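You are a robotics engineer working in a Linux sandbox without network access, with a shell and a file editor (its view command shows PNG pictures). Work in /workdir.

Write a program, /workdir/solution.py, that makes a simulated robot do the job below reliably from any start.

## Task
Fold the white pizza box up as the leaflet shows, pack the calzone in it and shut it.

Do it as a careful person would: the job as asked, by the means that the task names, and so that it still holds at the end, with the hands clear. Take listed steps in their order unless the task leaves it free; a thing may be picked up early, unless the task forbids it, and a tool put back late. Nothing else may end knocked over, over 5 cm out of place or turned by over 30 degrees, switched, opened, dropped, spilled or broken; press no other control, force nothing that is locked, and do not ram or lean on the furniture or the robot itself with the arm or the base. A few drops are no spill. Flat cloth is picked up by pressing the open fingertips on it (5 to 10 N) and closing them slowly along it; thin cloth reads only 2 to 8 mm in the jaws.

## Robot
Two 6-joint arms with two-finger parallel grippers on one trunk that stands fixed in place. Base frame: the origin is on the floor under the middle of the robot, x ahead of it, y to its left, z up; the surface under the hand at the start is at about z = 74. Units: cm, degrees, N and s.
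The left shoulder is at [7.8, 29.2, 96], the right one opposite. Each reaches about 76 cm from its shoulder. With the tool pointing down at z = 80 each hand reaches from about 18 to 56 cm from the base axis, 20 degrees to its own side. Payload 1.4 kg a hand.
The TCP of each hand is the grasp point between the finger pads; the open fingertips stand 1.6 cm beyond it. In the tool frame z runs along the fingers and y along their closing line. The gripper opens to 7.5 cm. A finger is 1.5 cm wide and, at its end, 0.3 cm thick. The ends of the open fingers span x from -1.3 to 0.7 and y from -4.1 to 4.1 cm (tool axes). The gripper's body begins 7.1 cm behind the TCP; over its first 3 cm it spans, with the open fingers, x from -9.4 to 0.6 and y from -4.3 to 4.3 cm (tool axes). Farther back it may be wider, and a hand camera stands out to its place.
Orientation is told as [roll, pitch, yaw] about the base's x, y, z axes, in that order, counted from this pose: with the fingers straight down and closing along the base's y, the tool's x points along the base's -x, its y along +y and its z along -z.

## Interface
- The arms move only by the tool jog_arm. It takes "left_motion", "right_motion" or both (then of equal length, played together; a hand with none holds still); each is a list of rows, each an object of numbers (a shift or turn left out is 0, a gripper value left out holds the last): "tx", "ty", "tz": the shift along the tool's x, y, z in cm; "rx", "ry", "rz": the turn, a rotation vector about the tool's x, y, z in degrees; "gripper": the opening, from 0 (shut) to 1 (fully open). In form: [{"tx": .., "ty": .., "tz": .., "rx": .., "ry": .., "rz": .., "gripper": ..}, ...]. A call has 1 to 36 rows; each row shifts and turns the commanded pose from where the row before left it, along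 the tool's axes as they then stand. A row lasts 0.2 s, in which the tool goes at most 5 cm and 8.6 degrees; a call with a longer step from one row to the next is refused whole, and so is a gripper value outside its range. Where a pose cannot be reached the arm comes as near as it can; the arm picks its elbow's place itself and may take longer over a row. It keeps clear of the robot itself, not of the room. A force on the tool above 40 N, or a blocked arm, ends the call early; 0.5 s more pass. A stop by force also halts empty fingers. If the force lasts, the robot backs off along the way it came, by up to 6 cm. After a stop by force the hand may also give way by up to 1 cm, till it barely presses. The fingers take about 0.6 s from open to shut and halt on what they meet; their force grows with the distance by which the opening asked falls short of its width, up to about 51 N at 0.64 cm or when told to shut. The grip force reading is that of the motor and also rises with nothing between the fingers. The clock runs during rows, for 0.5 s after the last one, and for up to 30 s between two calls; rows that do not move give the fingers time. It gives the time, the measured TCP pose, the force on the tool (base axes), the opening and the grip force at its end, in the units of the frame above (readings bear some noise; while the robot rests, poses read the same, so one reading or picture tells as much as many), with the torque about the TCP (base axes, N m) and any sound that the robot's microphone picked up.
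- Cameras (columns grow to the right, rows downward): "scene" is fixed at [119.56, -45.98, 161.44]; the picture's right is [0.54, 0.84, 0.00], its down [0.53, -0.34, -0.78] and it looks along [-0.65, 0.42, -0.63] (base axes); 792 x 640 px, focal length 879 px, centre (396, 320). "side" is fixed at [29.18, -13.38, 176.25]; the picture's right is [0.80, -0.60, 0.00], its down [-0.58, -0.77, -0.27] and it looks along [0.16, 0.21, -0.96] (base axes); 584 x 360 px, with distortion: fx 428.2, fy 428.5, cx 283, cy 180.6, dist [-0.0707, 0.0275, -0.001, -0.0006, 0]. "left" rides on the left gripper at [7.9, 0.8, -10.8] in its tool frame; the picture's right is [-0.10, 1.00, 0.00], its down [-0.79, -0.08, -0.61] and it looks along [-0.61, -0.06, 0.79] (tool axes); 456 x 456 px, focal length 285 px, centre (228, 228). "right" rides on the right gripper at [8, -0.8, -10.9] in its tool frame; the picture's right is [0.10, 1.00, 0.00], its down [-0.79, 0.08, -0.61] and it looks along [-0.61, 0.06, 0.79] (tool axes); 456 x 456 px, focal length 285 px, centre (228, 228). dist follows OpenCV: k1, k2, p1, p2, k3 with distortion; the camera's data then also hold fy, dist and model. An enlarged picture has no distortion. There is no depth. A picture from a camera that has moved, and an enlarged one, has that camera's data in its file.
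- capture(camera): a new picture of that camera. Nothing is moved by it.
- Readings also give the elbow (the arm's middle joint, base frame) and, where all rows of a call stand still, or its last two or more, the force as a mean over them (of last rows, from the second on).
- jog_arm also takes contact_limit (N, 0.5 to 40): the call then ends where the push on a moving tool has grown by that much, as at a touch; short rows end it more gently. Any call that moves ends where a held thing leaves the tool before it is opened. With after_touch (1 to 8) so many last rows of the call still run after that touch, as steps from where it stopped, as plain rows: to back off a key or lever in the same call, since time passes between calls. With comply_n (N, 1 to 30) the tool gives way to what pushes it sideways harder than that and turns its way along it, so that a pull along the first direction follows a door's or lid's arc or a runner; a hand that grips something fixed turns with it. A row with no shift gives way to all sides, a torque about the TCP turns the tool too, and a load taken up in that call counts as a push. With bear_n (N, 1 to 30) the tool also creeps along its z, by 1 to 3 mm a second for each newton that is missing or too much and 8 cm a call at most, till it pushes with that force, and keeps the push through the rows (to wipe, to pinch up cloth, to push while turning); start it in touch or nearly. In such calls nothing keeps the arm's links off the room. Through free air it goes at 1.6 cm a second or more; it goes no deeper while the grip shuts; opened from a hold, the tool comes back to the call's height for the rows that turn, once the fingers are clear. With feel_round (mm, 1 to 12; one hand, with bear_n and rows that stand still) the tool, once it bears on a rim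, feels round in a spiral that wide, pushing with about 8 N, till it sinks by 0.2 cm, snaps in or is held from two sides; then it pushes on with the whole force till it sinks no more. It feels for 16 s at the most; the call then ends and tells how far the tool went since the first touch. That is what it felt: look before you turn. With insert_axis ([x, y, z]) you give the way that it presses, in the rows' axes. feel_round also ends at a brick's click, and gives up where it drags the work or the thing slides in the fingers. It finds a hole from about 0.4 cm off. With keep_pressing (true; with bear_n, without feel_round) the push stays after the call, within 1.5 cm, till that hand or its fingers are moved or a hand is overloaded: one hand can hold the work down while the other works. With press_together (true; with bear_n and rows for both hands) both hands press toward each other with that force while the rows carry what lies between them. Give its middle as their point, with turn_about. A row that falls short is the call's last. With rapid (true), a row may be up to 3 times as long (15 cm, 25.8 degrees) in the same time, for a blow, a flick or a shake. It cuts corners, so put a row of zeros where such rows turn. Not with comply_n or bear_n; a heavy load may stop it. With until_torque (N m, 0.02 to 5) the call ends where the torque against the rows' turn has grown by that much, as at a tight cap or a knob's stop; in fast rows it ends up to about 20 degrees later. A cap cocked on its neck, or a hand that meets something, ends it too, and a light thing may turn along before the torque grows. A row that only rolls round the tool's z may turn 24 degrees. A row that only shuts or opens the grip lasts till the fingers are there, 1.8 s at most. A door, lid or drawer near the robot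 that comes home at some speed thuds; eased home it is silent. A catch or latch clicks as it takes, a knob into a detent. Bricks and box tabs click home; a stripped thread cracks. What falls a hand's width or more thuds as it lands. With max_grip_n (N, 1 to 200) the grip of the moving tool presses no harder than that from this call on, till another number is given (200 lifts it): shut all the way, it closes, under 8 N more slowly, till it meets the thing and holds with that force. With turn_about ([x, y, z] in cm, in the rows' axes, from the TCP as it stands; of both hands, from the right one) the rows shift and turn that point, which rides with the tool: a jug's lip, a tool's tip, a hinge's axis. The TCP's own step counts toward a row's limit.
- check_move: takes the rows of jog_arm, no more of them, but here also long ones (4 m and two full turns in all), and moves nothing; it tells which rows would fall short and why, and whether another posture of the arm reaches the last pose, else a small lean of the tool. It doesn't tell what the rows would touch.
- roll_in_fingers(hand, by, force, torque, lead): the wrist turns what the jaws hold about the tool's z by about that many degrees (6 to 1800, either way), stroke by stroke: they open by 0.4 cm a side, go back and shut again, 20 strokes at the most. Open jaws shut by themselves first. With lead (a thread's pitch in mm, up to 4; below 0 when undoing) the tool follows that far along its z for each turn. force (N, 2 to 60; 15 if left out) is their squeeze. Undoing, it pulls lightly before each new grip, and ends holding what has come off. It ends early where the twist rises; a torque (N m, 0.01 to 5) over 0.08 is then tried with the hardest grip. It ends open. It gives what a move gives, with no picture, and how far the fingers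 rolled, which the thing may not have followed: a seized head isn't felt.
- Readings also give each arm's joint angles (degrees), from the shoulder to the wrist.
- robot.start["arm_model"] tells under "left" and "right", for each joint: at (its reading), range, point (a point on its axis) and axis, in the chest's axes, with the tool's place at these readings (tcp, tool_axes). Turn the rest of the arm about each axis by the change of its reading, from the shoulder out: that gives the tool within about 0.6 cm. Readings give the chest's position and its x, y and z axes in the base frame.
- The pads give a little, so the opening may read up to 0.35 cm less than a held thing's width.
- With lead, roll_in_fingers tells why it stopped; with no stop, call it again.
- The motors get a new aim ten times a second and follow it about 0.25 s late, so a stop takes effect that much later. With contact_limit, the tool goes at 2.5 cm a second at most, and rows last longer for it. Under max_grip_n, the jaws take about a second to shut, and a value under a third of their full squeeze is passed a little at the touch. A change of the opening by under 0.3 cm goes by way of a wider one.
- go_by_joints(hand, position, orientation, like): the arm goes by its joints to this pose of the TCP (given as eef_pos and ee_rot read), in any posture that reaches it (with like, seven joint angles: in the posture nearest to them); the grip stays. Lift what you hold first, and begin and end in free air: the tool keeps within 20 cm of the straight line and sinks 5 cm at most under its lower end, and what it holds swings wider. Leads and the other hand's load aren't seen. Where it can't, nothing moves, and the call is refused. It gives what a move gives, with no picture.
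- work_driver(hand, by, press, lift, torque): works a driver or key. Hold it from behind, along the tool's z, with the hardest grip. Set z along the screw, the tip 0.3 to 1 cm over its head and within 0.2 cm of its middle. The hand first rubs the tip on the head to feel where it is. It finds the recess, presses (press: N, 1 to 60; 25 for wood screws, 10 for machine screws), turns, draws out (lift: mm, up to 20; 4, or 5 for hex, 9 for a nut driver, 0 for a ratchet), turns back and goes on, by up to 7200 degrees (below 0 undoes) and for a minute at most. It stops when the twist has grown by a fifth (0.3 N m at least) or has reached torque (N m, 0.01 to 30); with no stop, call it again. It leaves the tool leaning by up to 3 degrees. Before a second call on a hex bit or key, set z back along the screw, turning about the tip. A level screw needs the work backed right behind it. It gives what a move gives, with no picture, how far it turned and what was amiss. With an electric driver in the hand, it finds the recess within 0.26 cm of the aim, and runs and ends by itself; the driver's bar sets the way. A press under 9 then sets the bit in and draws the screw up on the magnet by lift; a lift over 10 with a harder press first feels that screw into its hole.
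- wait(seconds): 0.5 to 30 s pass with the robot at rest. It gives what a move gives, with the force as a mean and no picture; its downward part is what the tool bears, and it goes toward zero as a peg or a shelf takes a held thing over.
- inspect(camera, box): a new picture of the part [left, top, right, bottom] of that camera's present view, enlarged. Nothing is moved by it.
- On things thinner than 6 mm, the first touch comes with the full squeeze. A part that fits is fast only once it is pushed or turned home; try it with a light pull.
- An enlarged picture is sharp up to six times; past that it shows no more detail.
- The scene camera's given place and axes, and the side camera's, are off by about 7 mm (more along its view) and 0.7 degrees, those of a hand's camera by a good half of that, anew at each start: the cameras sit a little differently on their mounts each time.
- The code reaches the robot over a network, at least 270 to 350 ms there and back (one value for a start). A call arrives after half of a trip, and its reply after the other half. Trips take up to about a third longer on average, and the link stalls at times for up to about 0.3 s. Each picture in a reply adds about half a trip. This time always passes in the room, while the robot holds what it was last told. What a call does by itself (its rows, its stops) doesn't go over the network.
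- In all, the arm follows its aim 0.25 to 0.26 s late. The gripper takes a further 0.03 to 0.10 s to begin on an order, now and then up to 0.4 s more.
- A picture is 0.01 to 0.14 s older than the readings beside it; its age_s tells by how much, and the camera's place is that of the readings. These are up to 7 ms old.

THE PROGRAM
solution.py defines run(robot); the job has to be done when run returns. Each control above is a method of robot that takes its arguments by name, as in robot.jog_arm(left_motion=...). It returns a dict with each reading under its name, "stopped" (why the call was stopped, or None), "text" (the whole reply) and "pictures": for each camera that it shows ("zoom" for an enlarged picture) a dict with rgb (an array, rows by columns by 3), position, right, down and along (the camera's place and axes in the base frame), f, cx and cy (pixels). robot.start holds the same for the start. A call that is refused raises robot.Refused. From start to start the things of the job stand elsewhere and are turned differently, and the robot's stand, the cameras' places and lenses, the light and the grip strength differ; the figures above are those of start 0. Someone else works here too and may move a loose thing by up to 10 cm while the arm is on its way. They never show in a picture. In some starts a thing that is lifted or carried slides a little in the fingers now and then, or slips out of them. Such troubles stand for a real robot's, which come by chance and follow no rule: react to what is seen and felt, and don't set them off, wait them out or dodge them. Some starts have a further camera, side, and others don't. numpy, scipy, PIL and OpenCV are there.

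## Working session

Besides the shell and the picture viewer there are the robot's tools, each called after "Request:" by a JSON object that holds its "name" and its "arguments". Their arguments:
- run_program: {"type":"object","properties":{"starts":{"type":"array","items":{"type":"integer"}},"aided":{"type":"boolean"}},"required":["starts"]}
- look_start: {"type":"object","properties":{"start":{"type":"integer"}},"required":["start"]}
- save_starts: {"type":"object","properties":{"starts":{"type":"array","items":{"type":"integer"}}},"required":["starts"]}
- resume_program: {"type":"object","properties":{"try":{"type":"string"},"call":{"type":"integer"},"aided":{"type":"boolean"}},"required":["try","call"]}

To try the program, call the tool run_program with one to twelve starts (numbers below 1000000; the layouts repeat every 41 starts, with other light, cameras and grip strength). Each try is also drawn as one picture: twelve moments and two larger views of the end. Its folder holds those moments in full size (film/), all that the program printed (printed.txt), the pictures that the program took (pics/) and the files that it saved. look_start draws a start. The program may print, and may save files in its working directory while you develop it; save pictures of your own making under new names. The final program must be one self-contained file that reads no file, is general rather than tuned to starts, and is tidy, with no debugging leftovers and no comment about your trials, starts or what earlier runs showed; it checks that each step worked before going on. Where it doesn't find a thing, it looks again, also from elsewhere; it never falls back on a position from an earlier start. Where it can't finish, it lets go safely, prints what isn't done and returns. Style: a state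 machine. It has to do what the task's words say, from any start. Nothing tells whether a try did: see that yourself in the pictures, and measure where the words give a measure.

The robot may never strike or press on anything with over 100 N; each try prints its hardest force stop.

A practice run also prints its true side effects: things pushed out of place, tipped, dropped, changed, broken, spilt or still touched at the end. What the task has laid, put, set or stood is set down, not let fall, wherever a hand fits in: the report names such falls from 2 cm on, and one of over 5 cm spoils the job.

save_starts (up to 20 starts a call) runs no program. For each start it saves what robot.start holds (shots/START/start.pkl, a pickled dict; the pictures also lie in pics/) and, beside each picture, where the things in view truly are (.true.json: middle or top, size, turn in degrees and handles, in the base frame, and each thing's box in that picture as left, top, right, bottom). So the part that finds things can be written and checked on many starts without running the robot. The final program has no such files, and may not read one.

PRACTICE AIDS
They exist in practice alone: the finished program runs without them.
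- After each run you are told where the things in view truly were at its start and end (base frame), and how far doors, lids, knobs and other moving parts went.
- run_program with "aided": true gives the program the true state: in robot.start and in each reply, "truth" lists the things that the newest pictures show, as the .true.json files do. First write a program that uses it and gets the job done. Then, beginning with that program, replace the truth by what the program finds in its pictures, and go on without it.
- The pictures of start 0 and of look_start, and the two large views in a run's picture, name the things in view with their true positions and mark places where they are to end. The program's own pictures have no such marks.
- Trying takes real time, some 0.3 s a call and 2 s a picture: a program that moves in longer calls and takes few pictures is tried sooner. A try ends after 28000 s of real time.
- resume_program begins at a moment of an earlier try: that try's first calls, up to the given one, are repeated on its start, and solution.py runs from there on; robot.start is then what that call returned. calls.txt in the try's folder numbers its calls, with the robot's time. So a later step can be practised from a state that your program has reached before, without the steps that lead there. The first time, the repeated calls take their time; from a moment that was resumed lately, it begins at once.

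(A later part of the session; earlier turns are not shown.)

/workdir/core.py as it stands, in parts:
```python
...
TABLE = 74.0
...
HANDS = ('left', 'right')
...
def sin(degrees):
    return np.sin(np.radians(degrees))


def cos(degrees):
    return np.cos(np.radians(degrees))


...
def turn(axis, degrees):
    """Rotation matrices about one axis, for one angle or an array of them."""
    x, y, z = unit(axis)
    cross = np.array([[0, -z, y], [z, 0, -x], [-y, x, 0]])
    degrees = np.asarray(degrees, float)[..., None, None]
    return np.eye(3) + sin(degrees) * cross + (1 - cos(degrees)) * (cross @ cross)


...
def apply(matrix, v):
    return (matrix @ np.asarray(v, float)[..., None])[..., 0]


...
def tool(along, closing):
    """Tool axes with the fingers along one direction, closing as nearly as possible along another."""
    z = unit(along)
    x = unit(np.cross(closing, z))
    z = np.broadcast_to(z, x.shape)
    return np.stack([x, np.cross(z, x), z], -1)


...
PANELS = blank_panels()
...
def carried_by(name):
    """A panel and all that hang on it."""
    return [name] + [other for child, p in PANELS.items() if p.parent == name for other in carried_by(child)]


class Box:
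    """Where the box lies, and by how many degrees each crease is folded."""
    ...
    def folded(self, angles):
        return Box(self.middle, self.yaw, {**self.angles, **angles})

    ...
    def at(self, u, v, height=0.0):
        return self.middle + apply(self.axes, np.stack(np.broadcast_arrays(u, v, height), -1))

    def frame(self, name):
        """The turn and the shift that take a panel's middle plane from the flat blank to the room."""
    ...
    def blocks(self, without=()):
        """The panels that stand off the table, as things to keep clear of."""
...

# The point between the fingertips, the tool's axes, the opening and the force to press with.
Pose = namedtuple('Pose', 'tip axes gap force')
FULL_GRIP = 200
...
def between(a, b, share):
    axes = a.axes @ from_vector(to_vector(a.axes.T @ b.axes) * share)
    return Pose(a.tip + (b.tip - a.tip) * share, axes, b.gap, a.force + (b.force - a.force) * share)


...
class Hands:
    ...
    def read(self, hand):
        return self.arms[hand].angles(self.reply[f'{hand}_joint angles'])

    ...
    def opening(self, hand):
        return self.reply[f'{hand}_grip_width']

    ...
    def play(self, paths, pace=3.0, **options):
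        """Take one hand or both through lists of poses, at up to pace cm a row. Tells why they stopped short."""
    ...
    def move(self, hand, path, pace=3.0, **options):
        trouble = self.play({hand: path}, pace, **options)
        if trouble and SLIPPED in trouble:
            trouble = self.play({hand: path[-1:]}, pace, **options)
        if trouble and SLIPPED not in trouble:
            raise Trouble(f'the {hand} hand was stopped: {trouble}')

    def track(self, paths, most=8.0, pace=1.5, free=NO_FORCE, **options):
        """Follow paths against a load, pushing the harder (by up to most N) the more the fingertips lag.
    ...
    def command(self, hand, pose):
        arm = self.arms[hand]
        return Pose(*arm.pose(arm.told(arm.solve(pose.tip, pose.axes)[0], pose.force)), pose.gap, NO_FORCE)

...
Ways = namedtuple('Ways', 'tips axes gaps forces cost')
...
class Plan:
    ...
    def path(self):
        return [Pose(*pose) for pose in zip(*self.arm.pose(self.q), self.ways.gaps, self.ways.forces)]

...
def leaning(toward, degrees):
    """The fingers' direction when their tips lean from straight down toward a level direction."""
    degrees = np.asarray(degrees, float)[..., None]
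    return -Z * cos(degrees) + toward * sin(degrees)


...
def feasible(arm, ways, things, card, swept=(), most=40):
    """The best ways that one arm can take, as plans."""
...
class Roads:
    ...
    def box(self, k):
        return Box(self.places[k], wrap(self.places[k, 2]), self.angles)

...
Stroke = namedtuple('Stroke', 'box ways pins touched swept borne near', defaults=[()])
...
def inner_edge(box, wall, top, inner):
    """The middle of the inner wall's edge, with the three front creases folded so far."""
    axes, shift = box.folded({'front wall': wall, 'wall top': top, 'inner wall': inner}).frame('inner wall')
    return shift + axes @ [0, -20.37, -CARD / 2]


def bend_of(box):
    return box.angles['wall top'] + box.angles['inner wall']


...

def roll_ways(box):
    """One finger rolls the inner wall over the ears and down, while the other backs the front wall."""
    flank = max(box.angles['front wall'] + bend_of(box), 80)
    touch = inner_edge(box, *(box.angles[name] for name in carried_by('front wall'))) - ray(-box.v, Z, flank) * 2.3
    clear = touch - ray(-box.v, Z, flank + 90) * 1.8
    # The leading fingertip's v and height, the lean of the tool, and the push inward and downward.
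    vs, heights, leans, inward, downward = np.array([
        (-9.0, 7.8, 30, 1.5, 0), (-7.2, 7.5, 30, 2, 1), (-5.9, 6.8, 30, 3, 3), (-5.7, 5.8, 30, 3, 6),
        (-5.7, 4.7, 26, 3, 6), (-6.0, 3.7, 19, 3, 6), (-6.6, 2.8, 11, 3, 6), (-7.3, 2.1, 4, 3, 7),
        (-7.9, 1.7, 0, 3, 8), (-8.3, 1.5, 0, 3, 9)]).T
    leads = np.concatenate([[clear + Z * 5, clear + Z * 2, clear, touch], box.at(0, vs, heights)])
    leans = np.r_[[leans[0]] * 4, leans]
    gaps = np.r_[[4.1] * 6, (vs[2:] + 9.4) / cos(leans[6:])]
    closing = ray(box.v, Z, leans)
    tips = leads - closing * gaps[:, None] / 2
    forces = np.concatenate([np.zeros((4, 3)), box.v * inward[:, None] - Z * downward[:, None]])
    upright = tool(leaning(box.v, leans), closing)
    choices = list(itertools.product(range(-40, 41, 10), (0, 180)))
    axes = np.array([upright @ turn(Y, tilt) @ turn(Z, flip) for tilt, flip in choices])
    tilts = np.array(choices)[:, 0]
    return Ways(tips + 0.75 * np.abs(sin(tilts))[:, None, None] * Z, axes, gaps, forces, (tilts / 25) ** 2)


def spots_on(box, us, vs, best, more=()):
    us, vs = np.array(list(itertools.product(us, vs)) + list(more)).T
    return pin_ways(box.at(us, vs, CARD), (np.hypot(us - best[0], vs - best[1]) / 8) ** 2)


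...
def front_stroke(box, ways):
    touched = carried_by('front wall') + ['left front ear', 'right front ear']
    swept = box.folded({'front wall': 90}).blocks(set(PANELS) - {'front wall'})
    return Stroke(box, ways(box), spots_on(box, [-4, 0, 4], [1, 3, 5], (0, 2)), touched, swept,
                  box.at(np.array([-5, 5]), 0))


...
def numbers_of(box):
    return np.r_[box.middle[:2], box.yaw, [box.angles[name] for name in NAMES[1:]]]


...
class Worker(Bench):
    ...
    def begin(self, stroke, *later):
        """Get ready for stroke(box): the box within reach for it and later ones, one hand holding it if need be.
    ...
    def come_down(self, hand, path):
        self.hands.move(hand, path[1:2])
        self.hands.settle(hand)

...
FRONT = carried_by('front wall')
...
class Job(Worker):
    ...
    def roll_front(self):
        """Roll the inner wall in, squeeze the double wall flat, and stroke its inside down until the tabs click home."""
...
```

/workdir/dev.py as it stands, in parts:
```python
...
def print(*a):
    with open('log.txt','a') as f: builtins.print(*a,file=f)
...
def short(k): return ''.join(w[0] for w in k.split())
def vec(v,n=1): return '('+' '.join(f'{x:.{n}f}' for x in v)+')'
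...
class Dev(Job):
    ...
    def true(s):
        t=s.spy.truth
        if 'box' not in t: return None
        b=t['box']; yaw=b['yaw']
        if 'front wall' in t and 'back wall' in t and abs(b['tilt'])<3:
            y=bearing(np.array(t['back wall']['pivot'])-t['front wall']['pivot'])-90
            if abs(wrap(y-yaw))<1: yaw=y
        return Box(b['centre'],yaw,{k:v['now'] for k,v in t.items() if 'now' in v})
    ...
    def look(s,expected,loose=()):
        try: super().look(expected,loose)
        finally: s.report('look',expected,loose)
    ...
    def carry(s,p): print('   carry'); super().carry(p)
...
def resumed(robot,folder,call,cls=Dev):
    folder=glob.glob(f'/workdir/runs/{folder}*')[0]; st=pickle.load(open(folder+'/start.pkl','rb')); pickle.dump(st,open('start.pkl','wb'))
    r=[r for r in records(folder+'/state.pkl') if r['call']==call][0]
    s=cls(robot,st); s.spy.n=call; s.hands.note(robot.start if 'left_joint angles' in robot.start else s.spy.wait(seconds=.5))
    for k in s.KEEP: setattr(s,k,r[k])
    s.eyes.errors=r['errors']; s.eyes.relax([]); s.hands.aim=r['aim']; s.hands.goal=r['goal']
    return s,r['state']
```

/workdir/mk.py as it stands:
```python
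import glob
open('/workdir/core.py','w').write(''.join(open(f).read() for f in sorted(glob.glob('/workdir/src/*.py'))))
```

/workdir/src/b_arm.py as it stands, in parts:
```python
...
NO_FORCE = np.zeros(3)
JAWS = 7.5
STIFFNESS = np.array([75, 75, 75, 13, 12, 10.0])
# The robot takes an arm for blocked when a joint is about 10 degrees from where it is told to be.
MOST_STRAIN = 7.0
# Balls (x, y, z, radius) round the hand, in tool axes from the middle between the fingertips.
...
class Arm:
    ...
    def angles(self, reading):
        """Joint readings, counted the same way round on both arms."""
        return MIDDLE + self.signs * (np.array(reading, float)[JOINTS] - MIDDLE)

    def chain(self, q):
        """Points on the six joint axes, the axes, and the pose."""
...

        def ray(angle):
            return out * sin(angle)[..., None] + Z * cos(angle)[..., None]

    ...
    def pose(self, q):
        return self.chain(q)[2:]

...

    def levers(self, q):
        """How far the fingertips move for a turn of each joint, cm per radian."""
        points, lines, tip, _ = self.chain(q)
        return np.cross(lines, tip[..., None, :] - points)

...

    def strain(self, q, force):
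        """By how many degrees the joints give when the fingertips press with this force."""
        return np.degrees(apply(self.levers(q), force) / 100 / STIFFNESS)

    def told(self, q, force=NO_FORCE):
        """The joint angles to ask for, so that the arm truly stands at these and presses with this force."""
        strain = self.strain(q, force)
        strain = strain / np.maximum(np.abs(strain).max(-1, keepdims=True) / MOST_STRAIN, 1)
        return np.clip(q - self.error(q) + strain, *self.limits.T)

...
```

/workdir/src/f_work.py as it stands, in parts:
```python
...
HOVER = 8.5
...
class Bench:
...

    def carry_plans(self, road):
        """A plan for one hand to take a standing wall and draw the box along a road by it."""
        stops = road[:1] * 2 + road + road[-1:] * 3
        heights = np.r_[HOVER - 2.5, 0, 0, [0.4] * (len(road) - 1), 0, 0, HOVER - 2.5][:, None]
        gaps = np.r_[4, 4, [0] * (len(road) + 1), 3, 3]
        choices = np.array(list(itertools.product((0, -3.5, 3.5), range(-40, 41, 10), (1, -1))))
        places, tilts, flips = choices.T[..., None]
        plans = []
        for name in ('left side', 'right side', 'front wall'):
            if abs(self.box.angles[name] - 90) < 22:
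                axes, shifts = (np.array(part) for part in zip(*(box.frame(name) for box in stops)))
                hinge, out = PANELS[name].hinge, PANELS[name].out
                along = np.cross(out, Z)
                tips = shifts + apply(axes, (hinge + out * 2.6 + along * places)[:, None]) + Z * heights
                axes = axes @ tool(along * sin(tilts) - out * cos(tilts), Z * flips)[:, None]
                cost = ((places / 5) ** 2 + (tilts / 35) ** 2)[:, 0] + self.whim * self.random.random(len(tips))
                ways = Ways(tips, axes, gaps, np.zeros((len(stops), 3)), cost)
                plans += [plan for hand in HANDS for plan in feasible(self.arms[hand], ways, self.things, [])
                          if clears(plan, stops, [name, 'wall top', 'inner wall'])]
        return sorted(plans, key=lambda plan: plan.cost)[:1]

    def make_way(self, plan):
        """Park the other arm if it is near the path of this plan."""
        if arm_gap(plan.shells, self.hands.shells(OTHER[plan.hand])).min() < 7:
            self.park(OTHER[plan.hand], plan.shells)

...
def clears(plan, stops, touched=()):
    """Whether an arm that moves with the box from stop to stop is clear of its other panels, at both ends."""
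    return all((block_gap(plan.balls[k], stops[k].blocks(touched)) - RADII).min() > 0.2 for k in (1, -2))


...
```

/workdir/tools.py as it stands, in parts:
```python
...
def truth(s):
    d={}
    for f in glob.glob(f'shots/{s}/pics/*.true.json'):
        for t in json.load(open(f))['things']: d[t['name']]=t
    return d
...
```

```bash
cd /workdir; cat >> dev.py <<'E'
def traced(s,keys,hand=None,camera='scene'):
    """Print true angles after each move."""
    hands=s.hands; play=hands.play; s.on=False
    def g(paths,*a,**k):
        r=play(paths,*a,**k)
        if s.on:
            s.spy.capture(camera=camera); t=s.true(); h=hand or list(paths)[0]; p=paths[list(paths)[0]][-1]
            loc=lambda x:vec((x-t.middle-np.r_[s.gauge[:2],0])@t.axes)
            print(f"  {s.spy.n} goal{loc(p.tip)} at{loc(hands.pose(h)[0])} f{vec(hands.goal[h].force@t.axes,0)} F{vec(np.array(hands.reply[h+'_contact_force'])@t.axes,0)} w{hands.opening(h):.2f} "+' '.join(f'{short(k)}{t.angles[k]:.0f}' for k in keys)+f" b{vec(numbers_of(t)[:3])}"+f" tilt{s.spy.truth['box']['tilt']}"*(s.spy.truth['box']['tilt']>0.5))
        return r
    hands.play=g
    down=s.come_down
    def d(*a): s.on=True; down(*a)
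    s.come_down=d
    unpin=s.unpin
    def u(): s.on=False; unpin()
    s.unpin=u
E
cat > solution.py <<'E'
import sys; sys.path.insert(0,'/workdir')
from dev import *
def run(robot):
    s,state=resumed(robot,'074_start63',353); s.FIX=True; s.spy.capture(camera='scene')
    traced(s,FRONT+['left side','right side']); s.roll_front()
E
```

```text
(no output)
```

Request:
{"name": "resume_program", "arguments": {"try": "074_start63", "call": 353, "aided": true}}

```text
start 63: the program ran to its end; ended at 890 s after 102 calls; force stops 0; side effects: none; picture: runs/075_start63/film.png
truly, at the start (base frame, cm): white pizza box middle [38.5, 2.6, 74.1], turned 48.0 degrees; calzone middle [62.6, -18.0, 76.7], turned -144.0 degrees; white pizza box inside top [38.4, 2.7, 74.3], turned 48.0 degrees; white pizza box back wall middle [29.8, 10.5, 74.1], turned to -0.0 degrees (shut 90.0, open 0.0); white pizza box left front ear middle [39.6, -13.7, 74.1], turned to -0.0 degrees (shut 90.0, open 0.0); white pizza box right back ear middle [37.4, 18.9, 74.1], turned to 0.0 degrees (shut 90.0, open 0.0); white pizza box lid middle [21.4, 18.1, 74.1], turned to 0.0 degrees (shut 90.0, open 0.0); white pizza box left back ear middle [22.2, 2.1, 74.1], turned to 0.0 degrees (shut 90.0, open 0.0); white pizza box right lid wing middle [28.1, 26.0, 74.1], turned to 0.0 degrees (shut 90.0, open 0.0); white pizza box right side middle [46.1, 11.0, 74.1], turned to 0.0 degrees (shut 90.0, open 0.0); white pizza box left side middle [30.9, -5.8, 74.1], turned to 0.0 degrees (shut 90.0, open 0.0); white pizza box left lid wing middle [14.2, 10.7, 74.1], turned to 0.0 degrees (shut 90.0, open 0.0); white pizza box wall top middle [49.5, -7.4, 74.1], turned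 to -0.0 degrees (shut 90.0, open 0.0); white pizza box front wall middle [47.3, -5.4, 74.1], turned to -0.0 degrees (shut 90.0, open 0.0); white pizza box inner wall middle [51.7, -9.3, 74.1], turned to -0.0 degrees (shut 90.0, open 0.0); white pizza box lid flap middle [13.4, 25.4, 74.1], turned to 0.0 degrees (shut 90.0, open 0.0)
truly, at the end (base frame, cm): white pizza box middle [34.9, -11.5, 74.1], turned -34.0 degrees; calzone middle [62.6, -18.0, 76.7], turned -144.0 degrees; white pizza box inside top [35.0, -11.3, 74.3], turned -34.0 degrees; white pizza box inner wall middle [29.5, -19.6, 80.0], turned to 72.0 degrees (shut 90.0, open 0.0); white pizza box wall top middle [28.1, -21.7, 78.8], turned to 34.4 degrees (shut 90.0, open 0.0); white pizza box right front ear middle [35.0, -22.2, 77.1], turned to 89.3 degrees (shut 90.0, open 0.0); white pizza box front wall middle [29.0, -20.4, 76.3], turned to 54.0 degrees (shut 90.0, open 0.0); white pizza box left front ear middle [25.0, -15.5, 77.1], turned to 89.4 degrees (shut 90.0, open 0.0); white pizza box right side middle [42.3, -16.4, 76.8], turned to 84.4 degrees (shut 90.0, open 0.0); white pizza box left side middle [27.5, -6.5, 76.8], turned to 84.3 degrees (shut 90.0, open 0.0); white pizza box right back ear middle [44.7, -7.6, 77.1], turned to 93.0 degrees (shut 90.0, open 0.0); white pizza box left back ear middle [34.8, -1.0, 77.1], turned to 93.6 degrees (shut 90.0, open 0.0); white pizza box back wall middle [41.5, -1.7, 74.2], turned to -0.0 degrees (shut 90.0, open 0.0); serving board middle [62.6, -17.9, 74.6], turned 126.0 degrees; white pizza box lid middle [47.8, 7.7, 74.1], turned to 0.0 degrees (shut 90.0, open 0.0); white pizza box left lid wing middle [39.5, 13.7, 74.2], turned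 to 0.1 degrees (shut 90.0, open 0.0)
truly, parts that move: white pizza box back wall turns from 90 (shut) to 0 (open) degrees: -0 at the start, -1.2 to 0.2 on the way, -0 at the end; white pizza box left front ear turns from 90 (shut) to 0 (open) degrees: -0 at the start, -14.8 to 155.4 on the way, 89.4 at the end; white pizza box right back ear turns from 90 (shut) to 0 (open) degrees: 0 at the start, -12.8 to 156 on the way, 93 at the end; white pizza box lid turns from 90 (shut) to 0 (open) degrees: 0 at the start, -0.2 to 0.1 on the way, 0 at the end; white pizza box left back ear turns from 90 (shut) to 0 (open) degrees: 0 at the start, -14.8 to 156.6 on the way, 93.6 at the end; white pizza box right lid wing turns from 90 (shut) to 0 (open) degrees: 0 at the start, 0 to 0.1 on the way, 0.1 at the end; white pizza box right side turns from 90 (shut) to 0 (open) degrees: 0 at the start, 0 to 140.8 on the way, 84.4 at the end; white pizza box left side turns from 90 (shut) to 0 (open) degrees: 0 at the start, 0 to 141.8 on the way, 84.3 at the end
```

```bash
cd /workdir; ./lg 1 130 | sed 's/  */ /g'; ls runs/075*/pics | tail -2
```

```text
== 075_start63
#354 t750 cpu0 ROLL_FRONT
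 aim 1v err(0.1 -0.3 -0.4) l c0.6 z(0.2 -0.3 -0.9) d(0.2 -0.4 0.1)
 aim 3v r c0.0 z(-0.0 0.5 -0.9) d(0.1 -0.1 -0.0)
 365 goal(0.5 -16.4 8.9) at(0.4 -16.4 8.8) f(0 0 0) F(1 0 2) w4.10 fw51 wt3 iw41 ls76 rs76 b(35.1 -10.4 -29.5)
 367 goal(0.4 -14.6 6.7) at(0.4 -14.5 6.7) f(0 0 0) F(1 -2 2) w4.10 fw51 wt3 iw41 ls76 rs76 b(35.1 -10.4 -29.4)
 369 goal(0.4 -10.7 6.8) at(0.2 -10.4 7.0) f(-0 1 0) F(2 -2 -0) w4.06 fw77 wt4 iw45 ls76 rs76 b(35.1 -10.4 -29.4)
 371 goal(0.3 -8.9 6.5) at(0.2 -8.7 6.6) f(0 2 -2) F(-1 -3 1) w4.10 fw88 wt5 iw48 ls76 rs76 b(35.1 -10.4 -29.4)
 373 goal(0.3 -7.6 5.8) at(0.2 -7.6 5.7) f(0 3 -5) F(-1 -3 3) w4.06 fw93 wt9 iw60 ls76 rs76 b(35.1 -10.4 -29.4)
 375 goal(0.3 -7.5 4.8) at(0.2 -7.3 5.0) f(1 3 -7) F(-1 -4 7) w4.29 fw94 wt12 iw68 ls76 rs76 b(35.1 -10.4 -29.1)
 377 goal(0.2 -7.6 3.8) at(0.2 -7.3 4.8) f(1 3 -8) F(-3 -7 15) w4.51 fw94 wt15 iw69 ls77 rs77 b(35.2 -10.3 -29.1)
 379 goal(0.2 -7.6 3.8) at(0.3 -7.1 4.6) f(0 3 -13) F(-1 -5 16) w4.61 fw94 wt14 iw74 ls78 rs78 b(35.2 -10.3 -29.1)
 381 goal(0.2 -7.7 3.8) at(0.2 -7.0 4.6) f(0 3 -13) F(1 -5 14) w4.22 fw93 wt12 iw77 ls78 rs78 b(35.3 -10.3 -29.1)
 383 goal(0.2 -7.9 3.2) at(0.2 -7.1 4.7) f(0 3 -13) F(-1 -11 24) w3.94 fw93 wt11 iw80 ls79 rs79 b(35.3 -10.2 -28.8)
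 385 goal(0.1 -8.0 3.2) at(0.2 -7.0 4.7) f(-0 3 -13) F(3 -11 26) w3.87 fw93 wt9 iw84 ls80 rs80 b(35.4 -10.2 -29.1)
 387 goal(0.2 -8.0 3.2) at(0.2 -7.1 4.7) f(-0 3 -13) F(1 -8 24) w3.81 fw93 wt9 iw85 ls80 rs80 b(35.4 -10.1 -29.4)
 389 goal(0.1 -8.4 2.6) at(0.1 -7.2 4.5) f(-0 3 -13) F(0 -10 27) w3.58 fw92 wt9 iw88 ls81 rs81 b(35.5 -10.1 -29.1)
 391 goal(0.2 -8.5 2.6) at(0.2 -7.3 4.5) f(-0 3 -13) F(1 -9 27) w3.52 fw92 wt7 iw91 ls82 rs82 b(35.5 -10.0 -29.4)
 393 goal(0.0 -8.5 2.6) at(0.1 -7.4 4.5) f(-0 3 -13) F(1 -8 27) w3.46 fw92 wt6 iw94 ls82 rs82 b(35.6 -10.0 -29.1) tilt1
 395 goal(0.2 -9.0 2.1) at(0.1 -7.5 4.4) f(-0 3 -14) F(1 -8 30) w3.30 fw92 wt7 iw96 ls83 rs83 b(35.6 -9.9 -29.5)
 397 goal(0.2 -9.0 2.1) at(0.2 -7.4 4.4) f(-0 3 -14) F(1 -7 28) w3.26 fw92 wt6 iw98 ls84 rs84 b(35.6 -9.9 -29.8)
 399 goal(0.1 -9.0 2.1) at(0.1 -7.5 4.2) f(-0 3 -14) F(1 -8 28) w3.20 fw91 wt5 iw103 ls84 rs84 b(35.7 -9.9 -29.6) tilt1
 401 goal(0.1 -9.3 1.7) at(0.1 -7.5 4.2) f(-0 3 -15) F(-0 -9 31) w3.14 fw91 wt7 iw105 ls85 rs85 b(35.7 -9.9 -29.5)
 403 goal(0.1 -9.3 1.7) at(0.1 -8.0 2.0) f(-0 3 -15) F(-1 -3 16) w2.18 fw90 wt33 iw125 ls86 rs87 b(35.7 -9.9 -29.8)
 405 goal(0.2 -9.5 1.5) at(0.2 -8.4 1.6) f(-0 3 -16) F(1 -0 11) w1.28 fw90 wt51 iw123 ls87 rs87 b(35.7 -9.9 -30.1)
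 407 goal(0.3 -9.1 2.0) at(0.2 -8.7 0.9) f(0 0 0) F(1 3 -9) w0.83 fw90 wt58 iw121 ls88 rs88 b(35.6 -10.2 -31.3)
 409 goal(0.5 -8.8 2.0) at(0.5 -9.0 0.8) f(0 -6 -4) F(-1 7 -4) w0.83 fw90 wt59 iw121 ls88 rs88 b(35.4 -10.4 -32.0)
 411 goal(0.4 -8.5 2.0) at(0.3 -9.2 0.8) f(1 -10 -8) F(1 9 0) w0.83 fw90 wt59 iw120 ls88 rs88 b(35.3 -10.7 -32.0)
 413 goal(0.5 -8.4 2.0) at(0.5 -9.0 0.8) f(1 -10 -12) F(-1 7 4) w0.83 fw90 wt60 iw120 ls88 rs88 b(35.2 -10.8 -32.5)
 415 goal(0.5 -8.4 2.0) at(0.4 -9.1 0.8) f(1 -14 -16) F(-1 6 4) w0.83 fw90 wt60 iw120 ls88 rs88 b(35.2 -10.8 -32.3)
 417 goal(0.4 -8.3 2.0) at(0.4 -9.1 0.8) f(1 -14 -22) F(1 8 6) w0.90 fw90 wt60 iw119 ls88 rs88 b(35.2 -10.9 -32.5)
 419 goal(0.4 -8.1 3.3) at(0.4 -8.4 2.9) f(0 0 0) F(1 0 -5) w0.83 fw91 wt57 iw122 ls88 rs88 b(35.1 -11.1 -32.6)
 421 goal(0.4 -8.1 3.3) at(0.6 -8.9 2.8) f(0 -6 -4) F(-0 4 2) w0.90 fw90 wt58 iw120 ls88 rs88 b(35.1 -11.1 -32.7)
 423 goal(0.5 -8.1 3.3) at(0.7 -9.1 2.8) f(1 -10 -8) F(-0 6 6) w0.90 fw90 wt60 iw120 ls88 rs88 b(35.1 -11.1 -33.0)
 425 goal(0.4 -8.0 3.3) at(0.7 -9.1 2.7) f(1 -10 -12) F(-1 5 10) w0.90 fw90 wt60 iw119 ls88 rs88 b(35.1 -11.2 -33.2)
 427 goal(0.5 -7.9 3.3) at(0.7 -9.1 2.7) f(1 -14 -16) F(1 5 9) w0.90 fw90 wt60 iw119 ls88 rs88 b(35.0 -11.2 -32.7)
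 429 goal(0.5 -7.9 3.3) at(0.7 -9.2 2.5) f(1 -14 -22) F(1 4 10) w0.96 fw90 wt61 iw119 ls88 rs88 b(35.0 -11.2 -33.2) tilt1
 431 goal(0.3 -7.9 3.3) at(0.4 -8.5 2.5) f(0 0 0) F(-0 -1 -0) w0.83 fw91 wt57 iw122 ls88 rs88 b(35.2 -11.3 -32.7)
 433 goal(0.4 -7.9 3.3) at(0.6 -8.9 2.4) f(0 -6 -4) F(2 4 1) w0.90 fw90 wt59 iw120 ls88 rs88 b(35.1 -11.3 -33.0)
 435 goal(0.4 -7.9 3.3) at(0.7 -9.1 2.4) f(1 -10 -8) F(2 7 5) w0.90 fw90 wt60 iw120 ls88 rs88 b(35.1 -11.3 -33.2)
 437 goal(0.4 -7.8 3.3) at(0.6 -9.1 2.4) f(1 -10 -12) F(2 6 8) w0.93 fw90 wt60 iw119 ls88 rs88 b(35.1 -11.4 -33.4)
 439 goal(0.4 -7.7 3.3) at(0.7 -9.1 2.4) f(1 -14 -16) F(-0 5 8) w0.93 fw90 wt60 iw119 ls88 rs88 b(35.0 -11.4 -33.0)
 441 goal(0.4 -7.7 3.3) at(0.7 -9.1 2.3) f(1 -14 -22) F(1 5 8) w0.96 fw90 wt61 iw119 ls88 rs88 b(35.0 -11.4 -33.2)
 443 goal(0.5 -7.7 10.0) at(0.6 -7.5 9.8) f(0 0 0) F(-1 -0 -1) w2.94 fw54 wt34 iw72 ls85 rs84 b(35.0 -11.5 -33.9)
 look 7v err(0.4 -0.2 -0.4) box(35.6 -11.2 -33.0) fw=54 wt=34 iw=72 ls=84 lfe=89 lbe=94 rs=84 rfe=89 rbe=93
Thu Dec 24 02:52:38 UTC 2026
501_left.json
501_left.png
```

```bash
cd /workdir; cat > ed.py <<'E'
def sub(file,old,new,count=1):
    file=file if '/' in file else 'src/'+file
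    s=open(file).read(); assert old in s,(file,old[:60]); open(file,'w').write(s.replace(old,new,count))
def cut(file,a,b,new):
    file=file if '/' in file else 'src/'+file
    s=open(file).read(); i=s.index(a); j=s.index(b,i) if b else len(s); open(file,'w').write(s[:i]+new+s[j:])
E
python3 - <<'E'
from ed import *
sub('b_arm.py','''    def levers(self, q):
        """How far the fingertips move for a turn of each joint, cm per radian."""
        points, lines, tip, _ = self.chain(q)
        return np.cross(lines, tip[..., None, :] - points)''','''    def levers(self, q, spot=FINGERTIPS):
        """How far a spot on the hand moves for a turn of each joint, cm per radian."""
        points, lines, tip, axes = self.chain(q)
        return np.cross(lines, (tip + apply(axes, spot))[..., None, :] - points)''')
sub('b_arm.py','''    def strain(self, q, force):
        """By how many degrees the joints give when the fingertips press with this force."""
        return np.degrees(apply(self.levers(q), force)''','''    def strain(self, q, force, spot=FINGERTIPS):
        """By how many degrees the joints give when a spot on the hand presses with this force."""
        return np.degrees(apply(self.levers(q, spot), force)''')
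sub('b_arm.py','def told(self, q, force=NO_FORCE):','def told(self, q, force=NO_FORCE, spot=FINGERTIPS):')
sub('b_arm.py','strain = self.strain(q, force)\n','strain = self.strain(q, force, spot)\n')
sub('b_arm.py','JAWS = 7.5\n','JAWS = 7.5\n# Spots on the hand, in tool axes from the middle between the fingertips.\nFINGERTIPS, HEEL = np.zeros(3), np.array([-9.2, 0, -8.9])\n')
sub('d_hands.py',"""the opening and the force to press with.
Pose = namedtuple('Pose', 'tip axes gap force')""","""the opening, the force to press with and the spot that presses.
Pose = namedtuple('Pose', 'tip axes gap force spot', defaults=[FINGERTIPS])""")
sub('d_hands.py',"a.force + (b.force - a.force) * share)","a.force + (b.force - a.force) * share, b.spot)")
sub('d_hands.py',"[0], pose.force)), pose.gap","[0], pose.force, pose.spot)), pose.gap")
cut('g_folds.py','def roll_ways(','def spots_on(','''def roll_ways(box):
    """One finger rolls the inner wall over the ears and down; then the other closes in on the front wall.

    The hand works near one end of the wall and is tilted, so that its heel comes down on the other end at last.
    """
    flank = max(box.angles['front wall'] + bend_of(box), 80)
    touch = inner_edge(box, *(box.angles[name] for name in carried_by('front wall'))) - ray(-box.v, Z, flank) * 2.3
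    clear = touch - ray(-box.v, Z, flank + 90) * 2.2
    # The leading fingertip's v and height, the lean of the tool, the opening, and the push inward and downward.
    vs, heights, leans, gaps, inward, downward = np.array([
        (-9.0, 7.8, 28, 4.5, 1.5, 0), (-7.0, 7.6, 26, 4.5, 2, 1), (-5.4, 7.0, 20, 5.2, 2, 3), (-5.1, 6.0, 14, 5.2, 2, 6),
        (-5.3, 4.9, 8, 5.2, 2, 8), (-5.7, 4.0, 3, 4.8, 2, 10), (-8.3, 1.6, 0, 1, 0, 10)]).T
    leads = np.concatenate([[clear + Z * 5, clear + Z * 2, clear, touch], box.at(0, vs, heights)])
    leans, gaps = np.r_[[leans[0]] * 4, leans], np.r_[[gaps[0]] * 4, gaps]
    closing = ray(box.v, Z, leans)
    forces = np.concatenate([np.zeros((4, 3)), box.v * inward[:, None] - Z * downward[:, None]])
    tips = leads - closing * gaps[:, None] / 2
    return Ways(np.array([tips + box.u * 5 * s for s in (1, -1)]),
                np.array([tool(leaning(box.v, leans), -closing * s) @ turn(Y, HEEL_TILT) for s in (1, -1)]),
                gaps, forces, np.zeros(2))


''')
sub('g_folds.py','def ray(','HEEL_TILT = 24\n\n\ndef ray(')
sub('g_folds.py',"""    swept = box.folded({'front wall': 90}).blocks(set(PANELS) - {'front wall'})
    return Stroke(box, ways(box), spots_on(box, [-4, 0, 4], [1, 3, 5], (0, 2)), touched, swept,
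                  box.at(np.array([-5, 5]), 0))""","""    if ways is roll_ways:
        touched += ['left side', 'right side']
    return Stroke(box, ways(box), spots_on(box, [-4, 0, 4], [1, 3, 5], (0, 2)), touched, (), box.at(np.array([-5, 5]), 0))""")
E
python3 mk.py; python3 -c "
from core import *
b=Box((0,0),0,{'front wall':52,'inner wall':40}); w=roll_ways(b)
for k in (0,1): print(w.tips[k,-1],w.axes[k,-1].T.round(2).tolist(), w.tips[k,-1]+w.axes[k,-1]@HEEL)"
cat > solution.py <<'E'
import sys; sys.path.insert(0,'/workdir')
from dev import *
def run(robot):
    s,state=resumed(robot,'074_start63',353); s.FIX=True; s.spy.capture(camera='scene')
    traced(s,FRONT+['left side','right side']); hands=s.hands
    hand,path,_=s.begin(partial(front_stroke,ways=roll_ways)); box=s.box
    s.come_down(hand,path); s.on=False
    hands.move(hand,path[2:4],1.0)
    hands.track({hand:path[4:6]},6); s.on=True
    hands.track({hand:path[6:-1]},6)
    wall=path[-1]
    for down in (10,13,16,19,22):
        w=hands.opening(hand)
        if w<1.4: break
        hands.move(hand,[wall._replace(tip=wall.tip+box.v*max(w-2,0)/2+Z*(0.5+max(w-2,0)/2),gap=0,force=box.v*2-Z*down)]*7,max_grip_n=7)
    hands.move(hand,[wall._replace(tip=wall.tip+Z*.5,gap=0,force=-Z*4)]*5,max_grip_n=25)
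    for down in (6,12,18,24):
        hands.move(hand,[wall._replace(gap=0,force=-Z*down,spot=HEEL)]*5,max_grip_n=6)
        if hands.clicks>1: break
    s.spy.inspect(camera='scene',box=[200,150,600,480])
    hands.move(hand,[wall._replace(gap=3,force=NO_FORCE,tip=wall.tip+Z)]*4+[wall._replace(gap=3,force=NO_FORCE,tip=wall.tip+Z*8)],max_grip_n=200)
E
```

```text
[ 5.  -8.8 75.6] [[0.91, 0.0, 0.41], [0.0, -1.0, 0.0], [0.41, 0.0, -0.91]] [-7.02457433 -8.8        79.98857746]
[-5.  -8.8 75.6] [[-0.91, 0.0, 0.41], [0.0, 1.0, 0.0], [-0.41, 0.0, -0.91]] [ 7.02457433 -8.8        79.98857746]
```

Request:
{"name": "resume_program", "arguments": {"try": "074_start63", "call": 353, "aided": true}}

```text
start 63: the program crashed; ended at 810 s after 46 calls; force stops 1, the hardest at 40 N; side effects: takeout box is still touched; takeout box front is still touched; takeout box inner is still touched; picture: runs/076_start63/film.png
truly, at the start (base frame, cm): white pizza box middle [38.5, 2.6, 74.1], turned 48.0 degrees; calzone middle [62.6, -18.0, 76.7], turned -144.0 degrees; white pizza box inside top [38.4, 2.7, 74.3], turned 48.0 degrees; white pizza box back wall middle [29.8, 10.5, 74.1], turned to -0.0 degrees (shut 90.0, open 0.0); white pizza box left front ear middle [39.6, -13.7, 74.1], turned to -0.0 degrees (shut 90.0, open 0.0); white pizza box right back ear middle [37.4, 18.9, 74.1], turned to 0.0 degrees (shut 90.0, open 0.0); white pizza box lid middle [21.4, 18.1, 74.1], turned to 0.0 degrees (shut 90.0, open 0.0); white pizza box left back ear middle [22.2, 2.1, 74.1], turned to 0.0 degrees (shut 90.0, open 0.0); white pizza box right lid wing middle [28.1, 26.0, 74.1], turned to 0.0 degrees (shut 90.0, open 0.0); white pizza box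 right side middle [46.1, 11.0, 74.1], turned to 0.0 degrees (shut 90.0, open 0.0); white pizza box left side middle [30.9, -5.8, 74.1], turned to 0.0 degrees (shut 90.0, open 0.0); white pizza box left lid wing middle [14.2, 10.7, 74.1], turned to 0.0 degrees (shut 90.0, open 0.0); white pizza box wall top middle [49.5, -7.4, 74.1], turned to -0.0 degrees (shut 90.0, open 0.0); white pizza box front wall middle [47.3, -5.4, 74.1], turned to -0.0 degrees (shut 90.0, open 0.0); white pizza box inner wall middle [51.7, -9.3, 74.1], turned to -0.0 degrees (shut 90.0, open 0.0); white pizza box lid flap middle [13.4, 25.4, 74.1], turned to 0.0 degrees (shut 90.0, open 0.0)
truly, at the end (base frame, cm): white pizza box middle [34.5, -10.2, 74.3], turned -34.0 degrees; calzone middle [62.6, -18.0, 76.7], turned -144.0 degrees; white pizza box inside top [34.6, -10.1, 74.4], turned -34.0 degrees; white pizza box left front ear middle [24.6, -14.4, 76.4], turned to 89.5 degrees (shut 90.0, open 0.0); white pizza box wall top middle [29.1, -18.1, 79.3], turned to 16.0 degrees (shut 90.0, open 0.0); white pizza box inner wall middle [30.2, -16.5, 77.7], turned to 125.5 degrees (shut 90.0, open 0.0); white pizza box front wall middle [29.3, -18.0, 76.3], turned to 89.3 degrees (shut 90.0, open 0.0); white pizza box left back ear middle [34.2, 0.1, 77.6], turned to 93.7 degrees (shut 90.0, open 0.0); white pizza box back wall middle [41.0, -0.4, 74.9], turned to -3.0 degrees (shut 90.0, open 0.0); white pizza box right back ear middle [44.0, -6.4, 77.7], turned to 93.2 degrees (shut 90.0, open 0.0); white pizza box left side middle [27.0, -5.5, 76.8], turned to 87.0 degrees (shut 90.0, open 0.0); white pizza box right side middle [41.7, -15.2, 77.0], turned to 87.0 degrees (shut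 90.0, open 0.0); white pizza box right front ear middle [34.3, -21.0, 76.5], turned to 89.5 degrees (shut 90.0, open 0.0); white pizza box lid middle [47.3, 9.0, 74.8], turned to -2.1 degrees (shut 90.0, open 0.0); white pizza box left lid wing middle [39.0, 15.0, 74.6], turned to 0.1 degrees (shut 90.0, open 0.0); white pizza box right lid wing middle [56.1, 3.6, 74.9], turned to 0.1 degrees (shut 90.0, open 0.0)
truly, parts that move: white pizza box back wall turns from 90 (shut) to 0 (open) degrees: -0 at the start, -3 to 0.1 on the way, -3 at the end; white pizza box left front ear turns from 90 (shut) to 0 (open) degrees: -0 at the start, -0 to 109.9 on the way, 89.5 at the end; white pizza box right back ear turns from 90 (shut) to 0 (open) degrees: 0 at the start, 0 to 93.2 on the way, 93.2 at the end; white pizza box lid turns from 90 (shut) to 0 (open) degrees: 0 at the start, -2.1 to 0 on the way, -2.1 at the end; white pizza box left back ear turns from 90 (shut) to 0 (open) degrees: 0 at the start, 0 to 93.8 on the way, 93.7 at the end; white pizza box right lid wing turns from 90 (shut) to 0 (open) degrees: 0 at the start, 0 to 0.1 on the way, 0.1 at the end; white pizza box right side turns from 90 (shut) to 0 (open) degrees: 0 at the start, 0 to 87.3 on the way, 87 at the end; white pizza box left side turns from 90 (shut) to 0 (open) degrees: 0 at the start, 0 to 87.3 on the way, 87 at the end
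Traceback (most recent call last):
  File "solution.py", line 18, in run
    hands.move(hand,[wall._replace(gap=0,force=-Z*down,spot=HEEL)]*5,max_grip_n=6)
    ~~~~~~~~~~^^^^^^^^^^^^^^^^^^^^^^^^^^^^^^^^^^^^^^^^^^^^^^^^^^^^^^^^^^^^^^^^^^^^
  File "/workdir/core.py", line 425, in move
    raise Trouble(f'the {hand} hand was stopped: {trouble}')
core.Trouble: the right hand was stopped: stopped in row 6 (right hand): the force on the tool passed its limit at 40 N (the readings are from after the stop); the commanded pose is now the measured one
```

```bash
cd /workdir; ./lg 1 130 | sed 's/  */ /g'; ls runs/076*/pics | grep zoom | tail -2
```

```text
== 076_start63
 aim 1v l c0.5 z(0.3 -0.1 -0.9) d(0.2 -0.2 0.1)
 aim 1v err(0.3 0.1 -0.0) r c0.0 z(-0.4 0.4 -0.8) d(0.3 0.1 -0.0)
 362 goal(-4.4 -16.9 8.8) at(-4.6 -16.9 8.9) f(0 0 0) F(1 -0 2) w4.48 fw51 wt3 iw41 ls76 rs76 b(35.1 -10.4 -29.5)
 367 goal(-4.6 -7.7 6.1) at(-4.8 -7.5 6.0) f(-0 2 -3) F(-1 -3 2) w5.18 fw94 wt10 iw64 ls76 rs76 b(35.1 -10.4 -29.5)
 369 goal(-4.6 -7.5 5.4) at(-4.8 -7.5 5.8) f(1 1 -5) F(0 -5 9) w5.18 fw94 wt12 iw69 ls76 rs76 b(35.1 -10.4 -29.5)
 371 goal(-4.6 -7.8 4.6) at(-4.7 -7.6 5.8) f(1 2 -8) F(1 -7 16) w5.15 fw94 wt13 iw70 ls77 rs77 b(35.1 -10.3 -29.5)
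 373 goal(-4.6 -7.8 4.6) at(-4.7 -7.5 5.7) f(-1 2 -13) F(2 -5 16) w5.15 fw94 wt14 iw73 ls78 rs78 b(35.1 -10.3 -29.5)
 375 goal(-4.5 -7.8 4.6) at(-4.7 -7.5 5.6) f(-1 3 -14) F(3 -6 16) w5.15 fw94 wt15 iw74 ls78 rs78 b(35.1 -10.3 -29.6)
 377 goal(-4.5 -8.0 3.9) at(-4.8 -7.3 5.6) f(-1 3 -16) F(3 -7 21) w4.74 fw94 wt16 iw75 ls79 rs79 b(35.1 -10.3 -29.8)
 379 goal(-4.5 -8.0 3.9) at(-4.8 -7.3 5.5) f(-1 2 -16) F(3 -8 21) w4.74 fw94 wt17 iw75 ls80 rs80 b(35.1 -10.3 -29.8)
 381 goal(-4.4 -8.1 3.9) at(-4.7 -7.4 5.4) f(-1 2 -16) F(3 -3 20) w4.74 fw93 wt18 iw75 ls81 rs81 b(35.0 -10.2 -29.8)
 383 goal(-4.3 -7.4 3.5) at(-4.8 -7.0 5.5) f(-0 2 -10) F(3 -2 17) w3.78 fw93 wt15 iw82 ls82 rs82 b(35.0 -10.2 -30.2)
 385 goal(-4.3 -7.9 3.0) at(-4.7 -7.0 5.4) f(-0 2 -13) F(4 -2 24) w3.78 fw92 wt15 iw84 ls83 rs83 b(35.0 -10.2 -30.2)
 387 goal(-4.3 -8.0 3.0) at(-4.7 -7.1 5.3) f(-0 2 -16) F(2 -2 23) w3.74 fw92 wt15 iw85 ls83 rs83 b(35.0 -10.2 -30.7) tilt1
 389 goal(-4.2 -8.0 3.0) at(-4.8 -7.1 5.2) f(-0 2 -19) F(4 -1 21) w3.74 fw92 wt15 iw86 ls84 rs84 b(35.0 -10.2 -30.9) tilt1
 391 goal(-4.1 -8.0 3.0) at(-4.7 -7.2 5.1) f(-0 2 -22) F(3 -0 22) w3.71 fw92 wt15 iw87 ls84 rs84 b(34.9 -10.2 -31.3) tilt2
 393 goal(-4.0 -8.9 2.1) at(-4.8 -7.8 5.3) f(0 0 -4) F(3 -1 20) w2.56 fw91 wt8 iw97 ls84 rs84 b(34.9 -10.2 -31.6) tilt1
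 395 goal(-3.8 -8.9 1.6) at(-4.8 -7.9 5.3) f(0 0 -6) F(6 -1 21) w2.43 fw91 wt11 iw96 ls85 rs85 b(34.8 -10.2 -32.3) tilt2
 397 goal(-3.6 -8.8 1.6) at(-5.0 -8.3 5.0) f(0 0 -12) F(9 -1 24) w2.43 fw91 wt13 iw97 ls86 rs86 b(34.7 -10.2 -33.0) tilt3
 !! 398 ['stopped in row 6 (right hand): the force on the tool passed its limit at 40 N (the readings are from after the stop); t
 399 goal(-3.3 -8.8 1.6) at(-5.0 -8.5 3.7) f(0 0 0) F(1 1 2) w2.08 fw89 wt16 iw126 ls87 rs87 b(34.5 -10.2 -34.0) tilt4
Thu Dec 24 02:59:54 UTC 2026
```

```bash
cd /workdir; python3 - <<'E'
from ed import *
cut('f_work.py','    def carry_plans(','    def make_way(','''    def carry_plans(self, road, walls=('left side', 'right side', 'front wall')):
        """A plan for one hand to take a standing wall, set it upright and draw the box along a road by it."""
        heights = np.r_[HOVER - 2.5, 0, 0, [0.4] * (len(road) - 1), 0, 0, HOVER - 2.5][:, None]
        gaps = np.r_[4, 4, [0] * (len(road) + 1), 3, 3]
        choices = np.array(list(itertools.product((0, -3.5, 3.5), range(-40, 41, 10), (1, -1))))
        places, tilts, flips = choices.T[..., None]
        plans = []
        for name in walls:
            if abs(self.box.angles[name] - 90) < 24:
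                stops = [box.folded({name: 92}) for box in road[:1] * 2 + road + road[-1:] * 3]
                axes, shifts = (np.array(part) for part in zip(*(box.frame(name) for box in stops)))
                hinge, out = PANELS[name].hinge, PANELS[name].out
                along = np.cross(out, Z)
                tips = shifts + apply(axes, (hinge + out * 2.6 + along * places)[:, None]) + Z * heights
                axes = axes @ tool(along * sin(tilts) - out * cos(tilts), Z * flips)[:, None]
                cost = ((places / 5) ** 2 + (tilts / 35) ** 2)[:, 0] + self.whim * self.random.random(len(tips))
                ways = Ways(tips, axes, gaps, np.zeros((len(stops), 3)), cost)
                plans += [plan for hand in HANDS for plan in feasible(self.arms[hand], ways, self.things, [])
                          if clears(plan, stops, [name, 'wall top', 'inner wall'])]
        return sorted(plans, key=lambda plan: plan.cost)[:1]

''')
E
python3 mk.py
cat > solution.py <<'E'
import sys; sys.path.insert(0,'/workdir')
from dev import *
def run(robot):
    s,state=resumed(robot,'074_start63',353); s.FIX=True; s.spy.capture(camera='scene'); hands=s.hands
    for n in ('left side','right side'):
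        s.carry(s.carry_plans([s.box],[n])); s.look(s.box.folded({n:86}),[n])
    traced(s,FRONT+['left side','right side'])
    hand,path,_=s.begin(partial(front_stroke,ways=roll_ways)); box=s.box
    s.come_down(hand,path); s.on=False
    hands.move(hand,path[2:4],1.0)
    hands.track({hand:path[4:6]},6); s.on=True
    for p in path[6:-1]: hands.move(hand,[p]*2,1.5)
    wall=path[-1]
    try:
      for down,grip in ((12,7),(15,12),(18,20),(18,30),(18,40)):
        w=hands.opening(hand)
        if w<1.4: break
        hands.move(hand,[wall._replace(tip=box.middle+box.u*((wall.tip-box.middle)@box.u)+box.v*(-9.3+w/2)+Z*max(2,hands.pose(hand)[0][2]-TABLE-1),gap=0,force=-Z*down)]*7,max_grip_n=grip)
      hands.move(hand,[wall._replace(tip=wall.tip+Z*.5,gap=0,force=-Z*4)]*5,max_grip_n=25)
      for down in (6,12,18,24):
        hands.move(hand,[wall._replace(gap=0,force=-Z*down,spot=HEEL)]*5,max_grip_n=6)
        if hands.clicks>1: break
    except Trouble as t: print(t)
    s.spy.inspect(camera='scene',box=[50,300,450,630])
    hands.move(hand,[wall._replace(gap=3,force=NO_FORCE,tip=wall.tip+Z)]*4+[wall._replace(gap=3,force=NO_FORCE,tip=wall.tip+Z*8)],max_grip_n=200)
E
```

```text
(no output)
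```

Request:
{"name": "resume_program", "arguments": {"try": "074_start63", "call": 353, "aided": true}}

```text
start 63: the program ran to its end; ended at 851 s after 63 calls; force stops 0; side effects: takeout box is still touched; takeout box front is still touched; takeout box roll is still touched; takeout box inner is still touched; picture: runs/077_start63/film.png
truly, at the start (base frame, cm): white pizza box middle [38.5, 2.6, 74.1], turned 48.0 degrees; calzone middle [62.6, -18.0, 76.7], turned -144.0 degrees; white pizza box inside top [38.4, 2.7, 74.3], turned 48.0 degrees; white pizza box back wall middle [29.8, 10.5, 74.1], turned to -0.0 degrees (shut 90.0, open 0.0); white pizza box left front ear middle [39.6, -13.7, 74.1], turned to -0.0 degrees (shut 90.0, open 0.0); white pizza box right back ear middle [37.4, 18.9, 74.1], turned to 0.0 degrees (shut 90.0, open 0.0); white pizza box lid middle [21.4, 18.1, 74.1], turned to 0.0 degrees (shut 90.0, open 0.0); white pizza box left back ear middle [22.2, 2.1, 74.1], turned to 0.0 degrees (shut 90.0, open 0.0); white pizza box right lid wing middle [28.1, 26.0, 74.1], turned to 0.0 degrees (shut 90.0, open 0.0); white pizza box right side middle [46.1, 11.0, 74.1], turned to 0.0 degrees (shut 90.0, open 0.0); white pizza box left side middle [30.9, -5.8, 74.1], turned to 0.0 degrees (shut 90.0, open 0.0); white pizza box left lid wing middle [14.2, 10.7, 74.1], turned to 0.0 degrees (shut 90.0, open 0.0); white pizza box wall top middle [49.5, -7.4, 74.1], turned to -0.0 degrees (shut 90.0, open 0.0); white pizza box front wall middle [47.3, -5.4, 74.1], turned to -0.0 degrees (shut 90.0, open 0.0); white pizza box inner wall middle [51.7, -9.3, 74.1], turned to -0.0 degrees (shut 90.0,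 open 0.0); white pizza box lid flap middle [13.4, 25.4, 74.1], turned to 0.0 degrees (shut 90.0, open 0.0)
truly, at the end (base frame, cm): white pizza box middle [35.2, -10.1, 77.2], turned -28.0 degrees; calzone middle [62.6, -18.0, 76.7], turned -144.0 degrees; white pizza box inside top [35.3, -9.9, 77.3], turned -28.0 degrees; white pizza box left front ear middle [26.5, -13.8, 83.0], turned to 87.4 degrees (shut 90.0, open 0.0); white pizza box front wall middle [30.8, -18.4, 82.9], turned to 52.0 degrees (shut 90.0, open 0.0); white pizza box inner wall middle [31.5, -17.0, 85.9], turned to 105.3 degrees (shut 90.0, open 0.0); white pizza box wall top middle [30.3, -19.2, 85.7], turned to 6.6 degrees (shut 90.0, open 0.0); white pizza box left back ear middle [34.3, 0.8, 77.0], turned to 93.4 degrees (shut 90.0, open 0.0); white pizza box back wall middle [40.6, -0.2, 74.1], turned to 19.9 degrees (shut 90.0, open 0.0); white pizza box right back ear middle [44.9, -4.9, 77.1], turned to 93.0 degrees (shut 90.0, open 0.0); white pizza box left side middle [27.8, -5.1, 79.7], turned to 85.0 degrees (shut 90.0, open 0.0); white pizza box right front ear middle [37.0, -19.6, 83.0], turned to 85.9 degrees (shut 90.0, open 0.0); white pizza box right side middle [43.5, -13.5, 79.7], turned to 84.4 degrees (shut 90.0, open 0.0); white pizza box lid middle [46.0, 9.8, 74.1], turned to -0.1 degrees (shut 90.0, open 0.0); white pizza box left lid wing middle [37.1, 15.0, 74.2], turned to 0.1 degrees (shut 90.0, open 0.0); white pizza box right lid wing middle [55.2, 5.2, 74.2], turned to 0.1 degrees (shut 90.0, open 0.0)
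truly, parts that move: white pizza box back wall turns from 90 (shut) to 0 (open) degrees: -0 at the start, -0.2 to 19.9 on the way, 19.9 at the end; white pizza box left front ear turns from 90 (shut) to 0 (open) degrees: -0 at the start, -0 to 93.8 on the way, 87.4 at the end; white pizza box right back ear turns from 90 (shut) to 0 (open) degrees: 0 at the start, 0 to 93.2 on the way, 93 at the end; white pizza box lid turns from 90 (shut) to 0 (open) degrees: 0 at the start, -0.1 to 0 on the way, -0.1 at the end; white pizza box left back ear turns from 90 (shut) to 0 (open) degrees: 0 at the start, 0 to 93.8 on the way, 93.4 at the end; white pizza box right lid wing turns from 90 (shut) to 0 (open) degrees: 0 at the start, 0 to 0.1 on the way, 0.1 at the end; white pizza box right side turns from 90 (shut) to 0 (open) degrees: 0 at the start, 0 to 91.9 on the way, 84.4 at the end; white pizza box left side turns from 90 (shut) to 0 (open) degrees: 0 at the start, 0 to 90.8 on the way, 85 at the end
```

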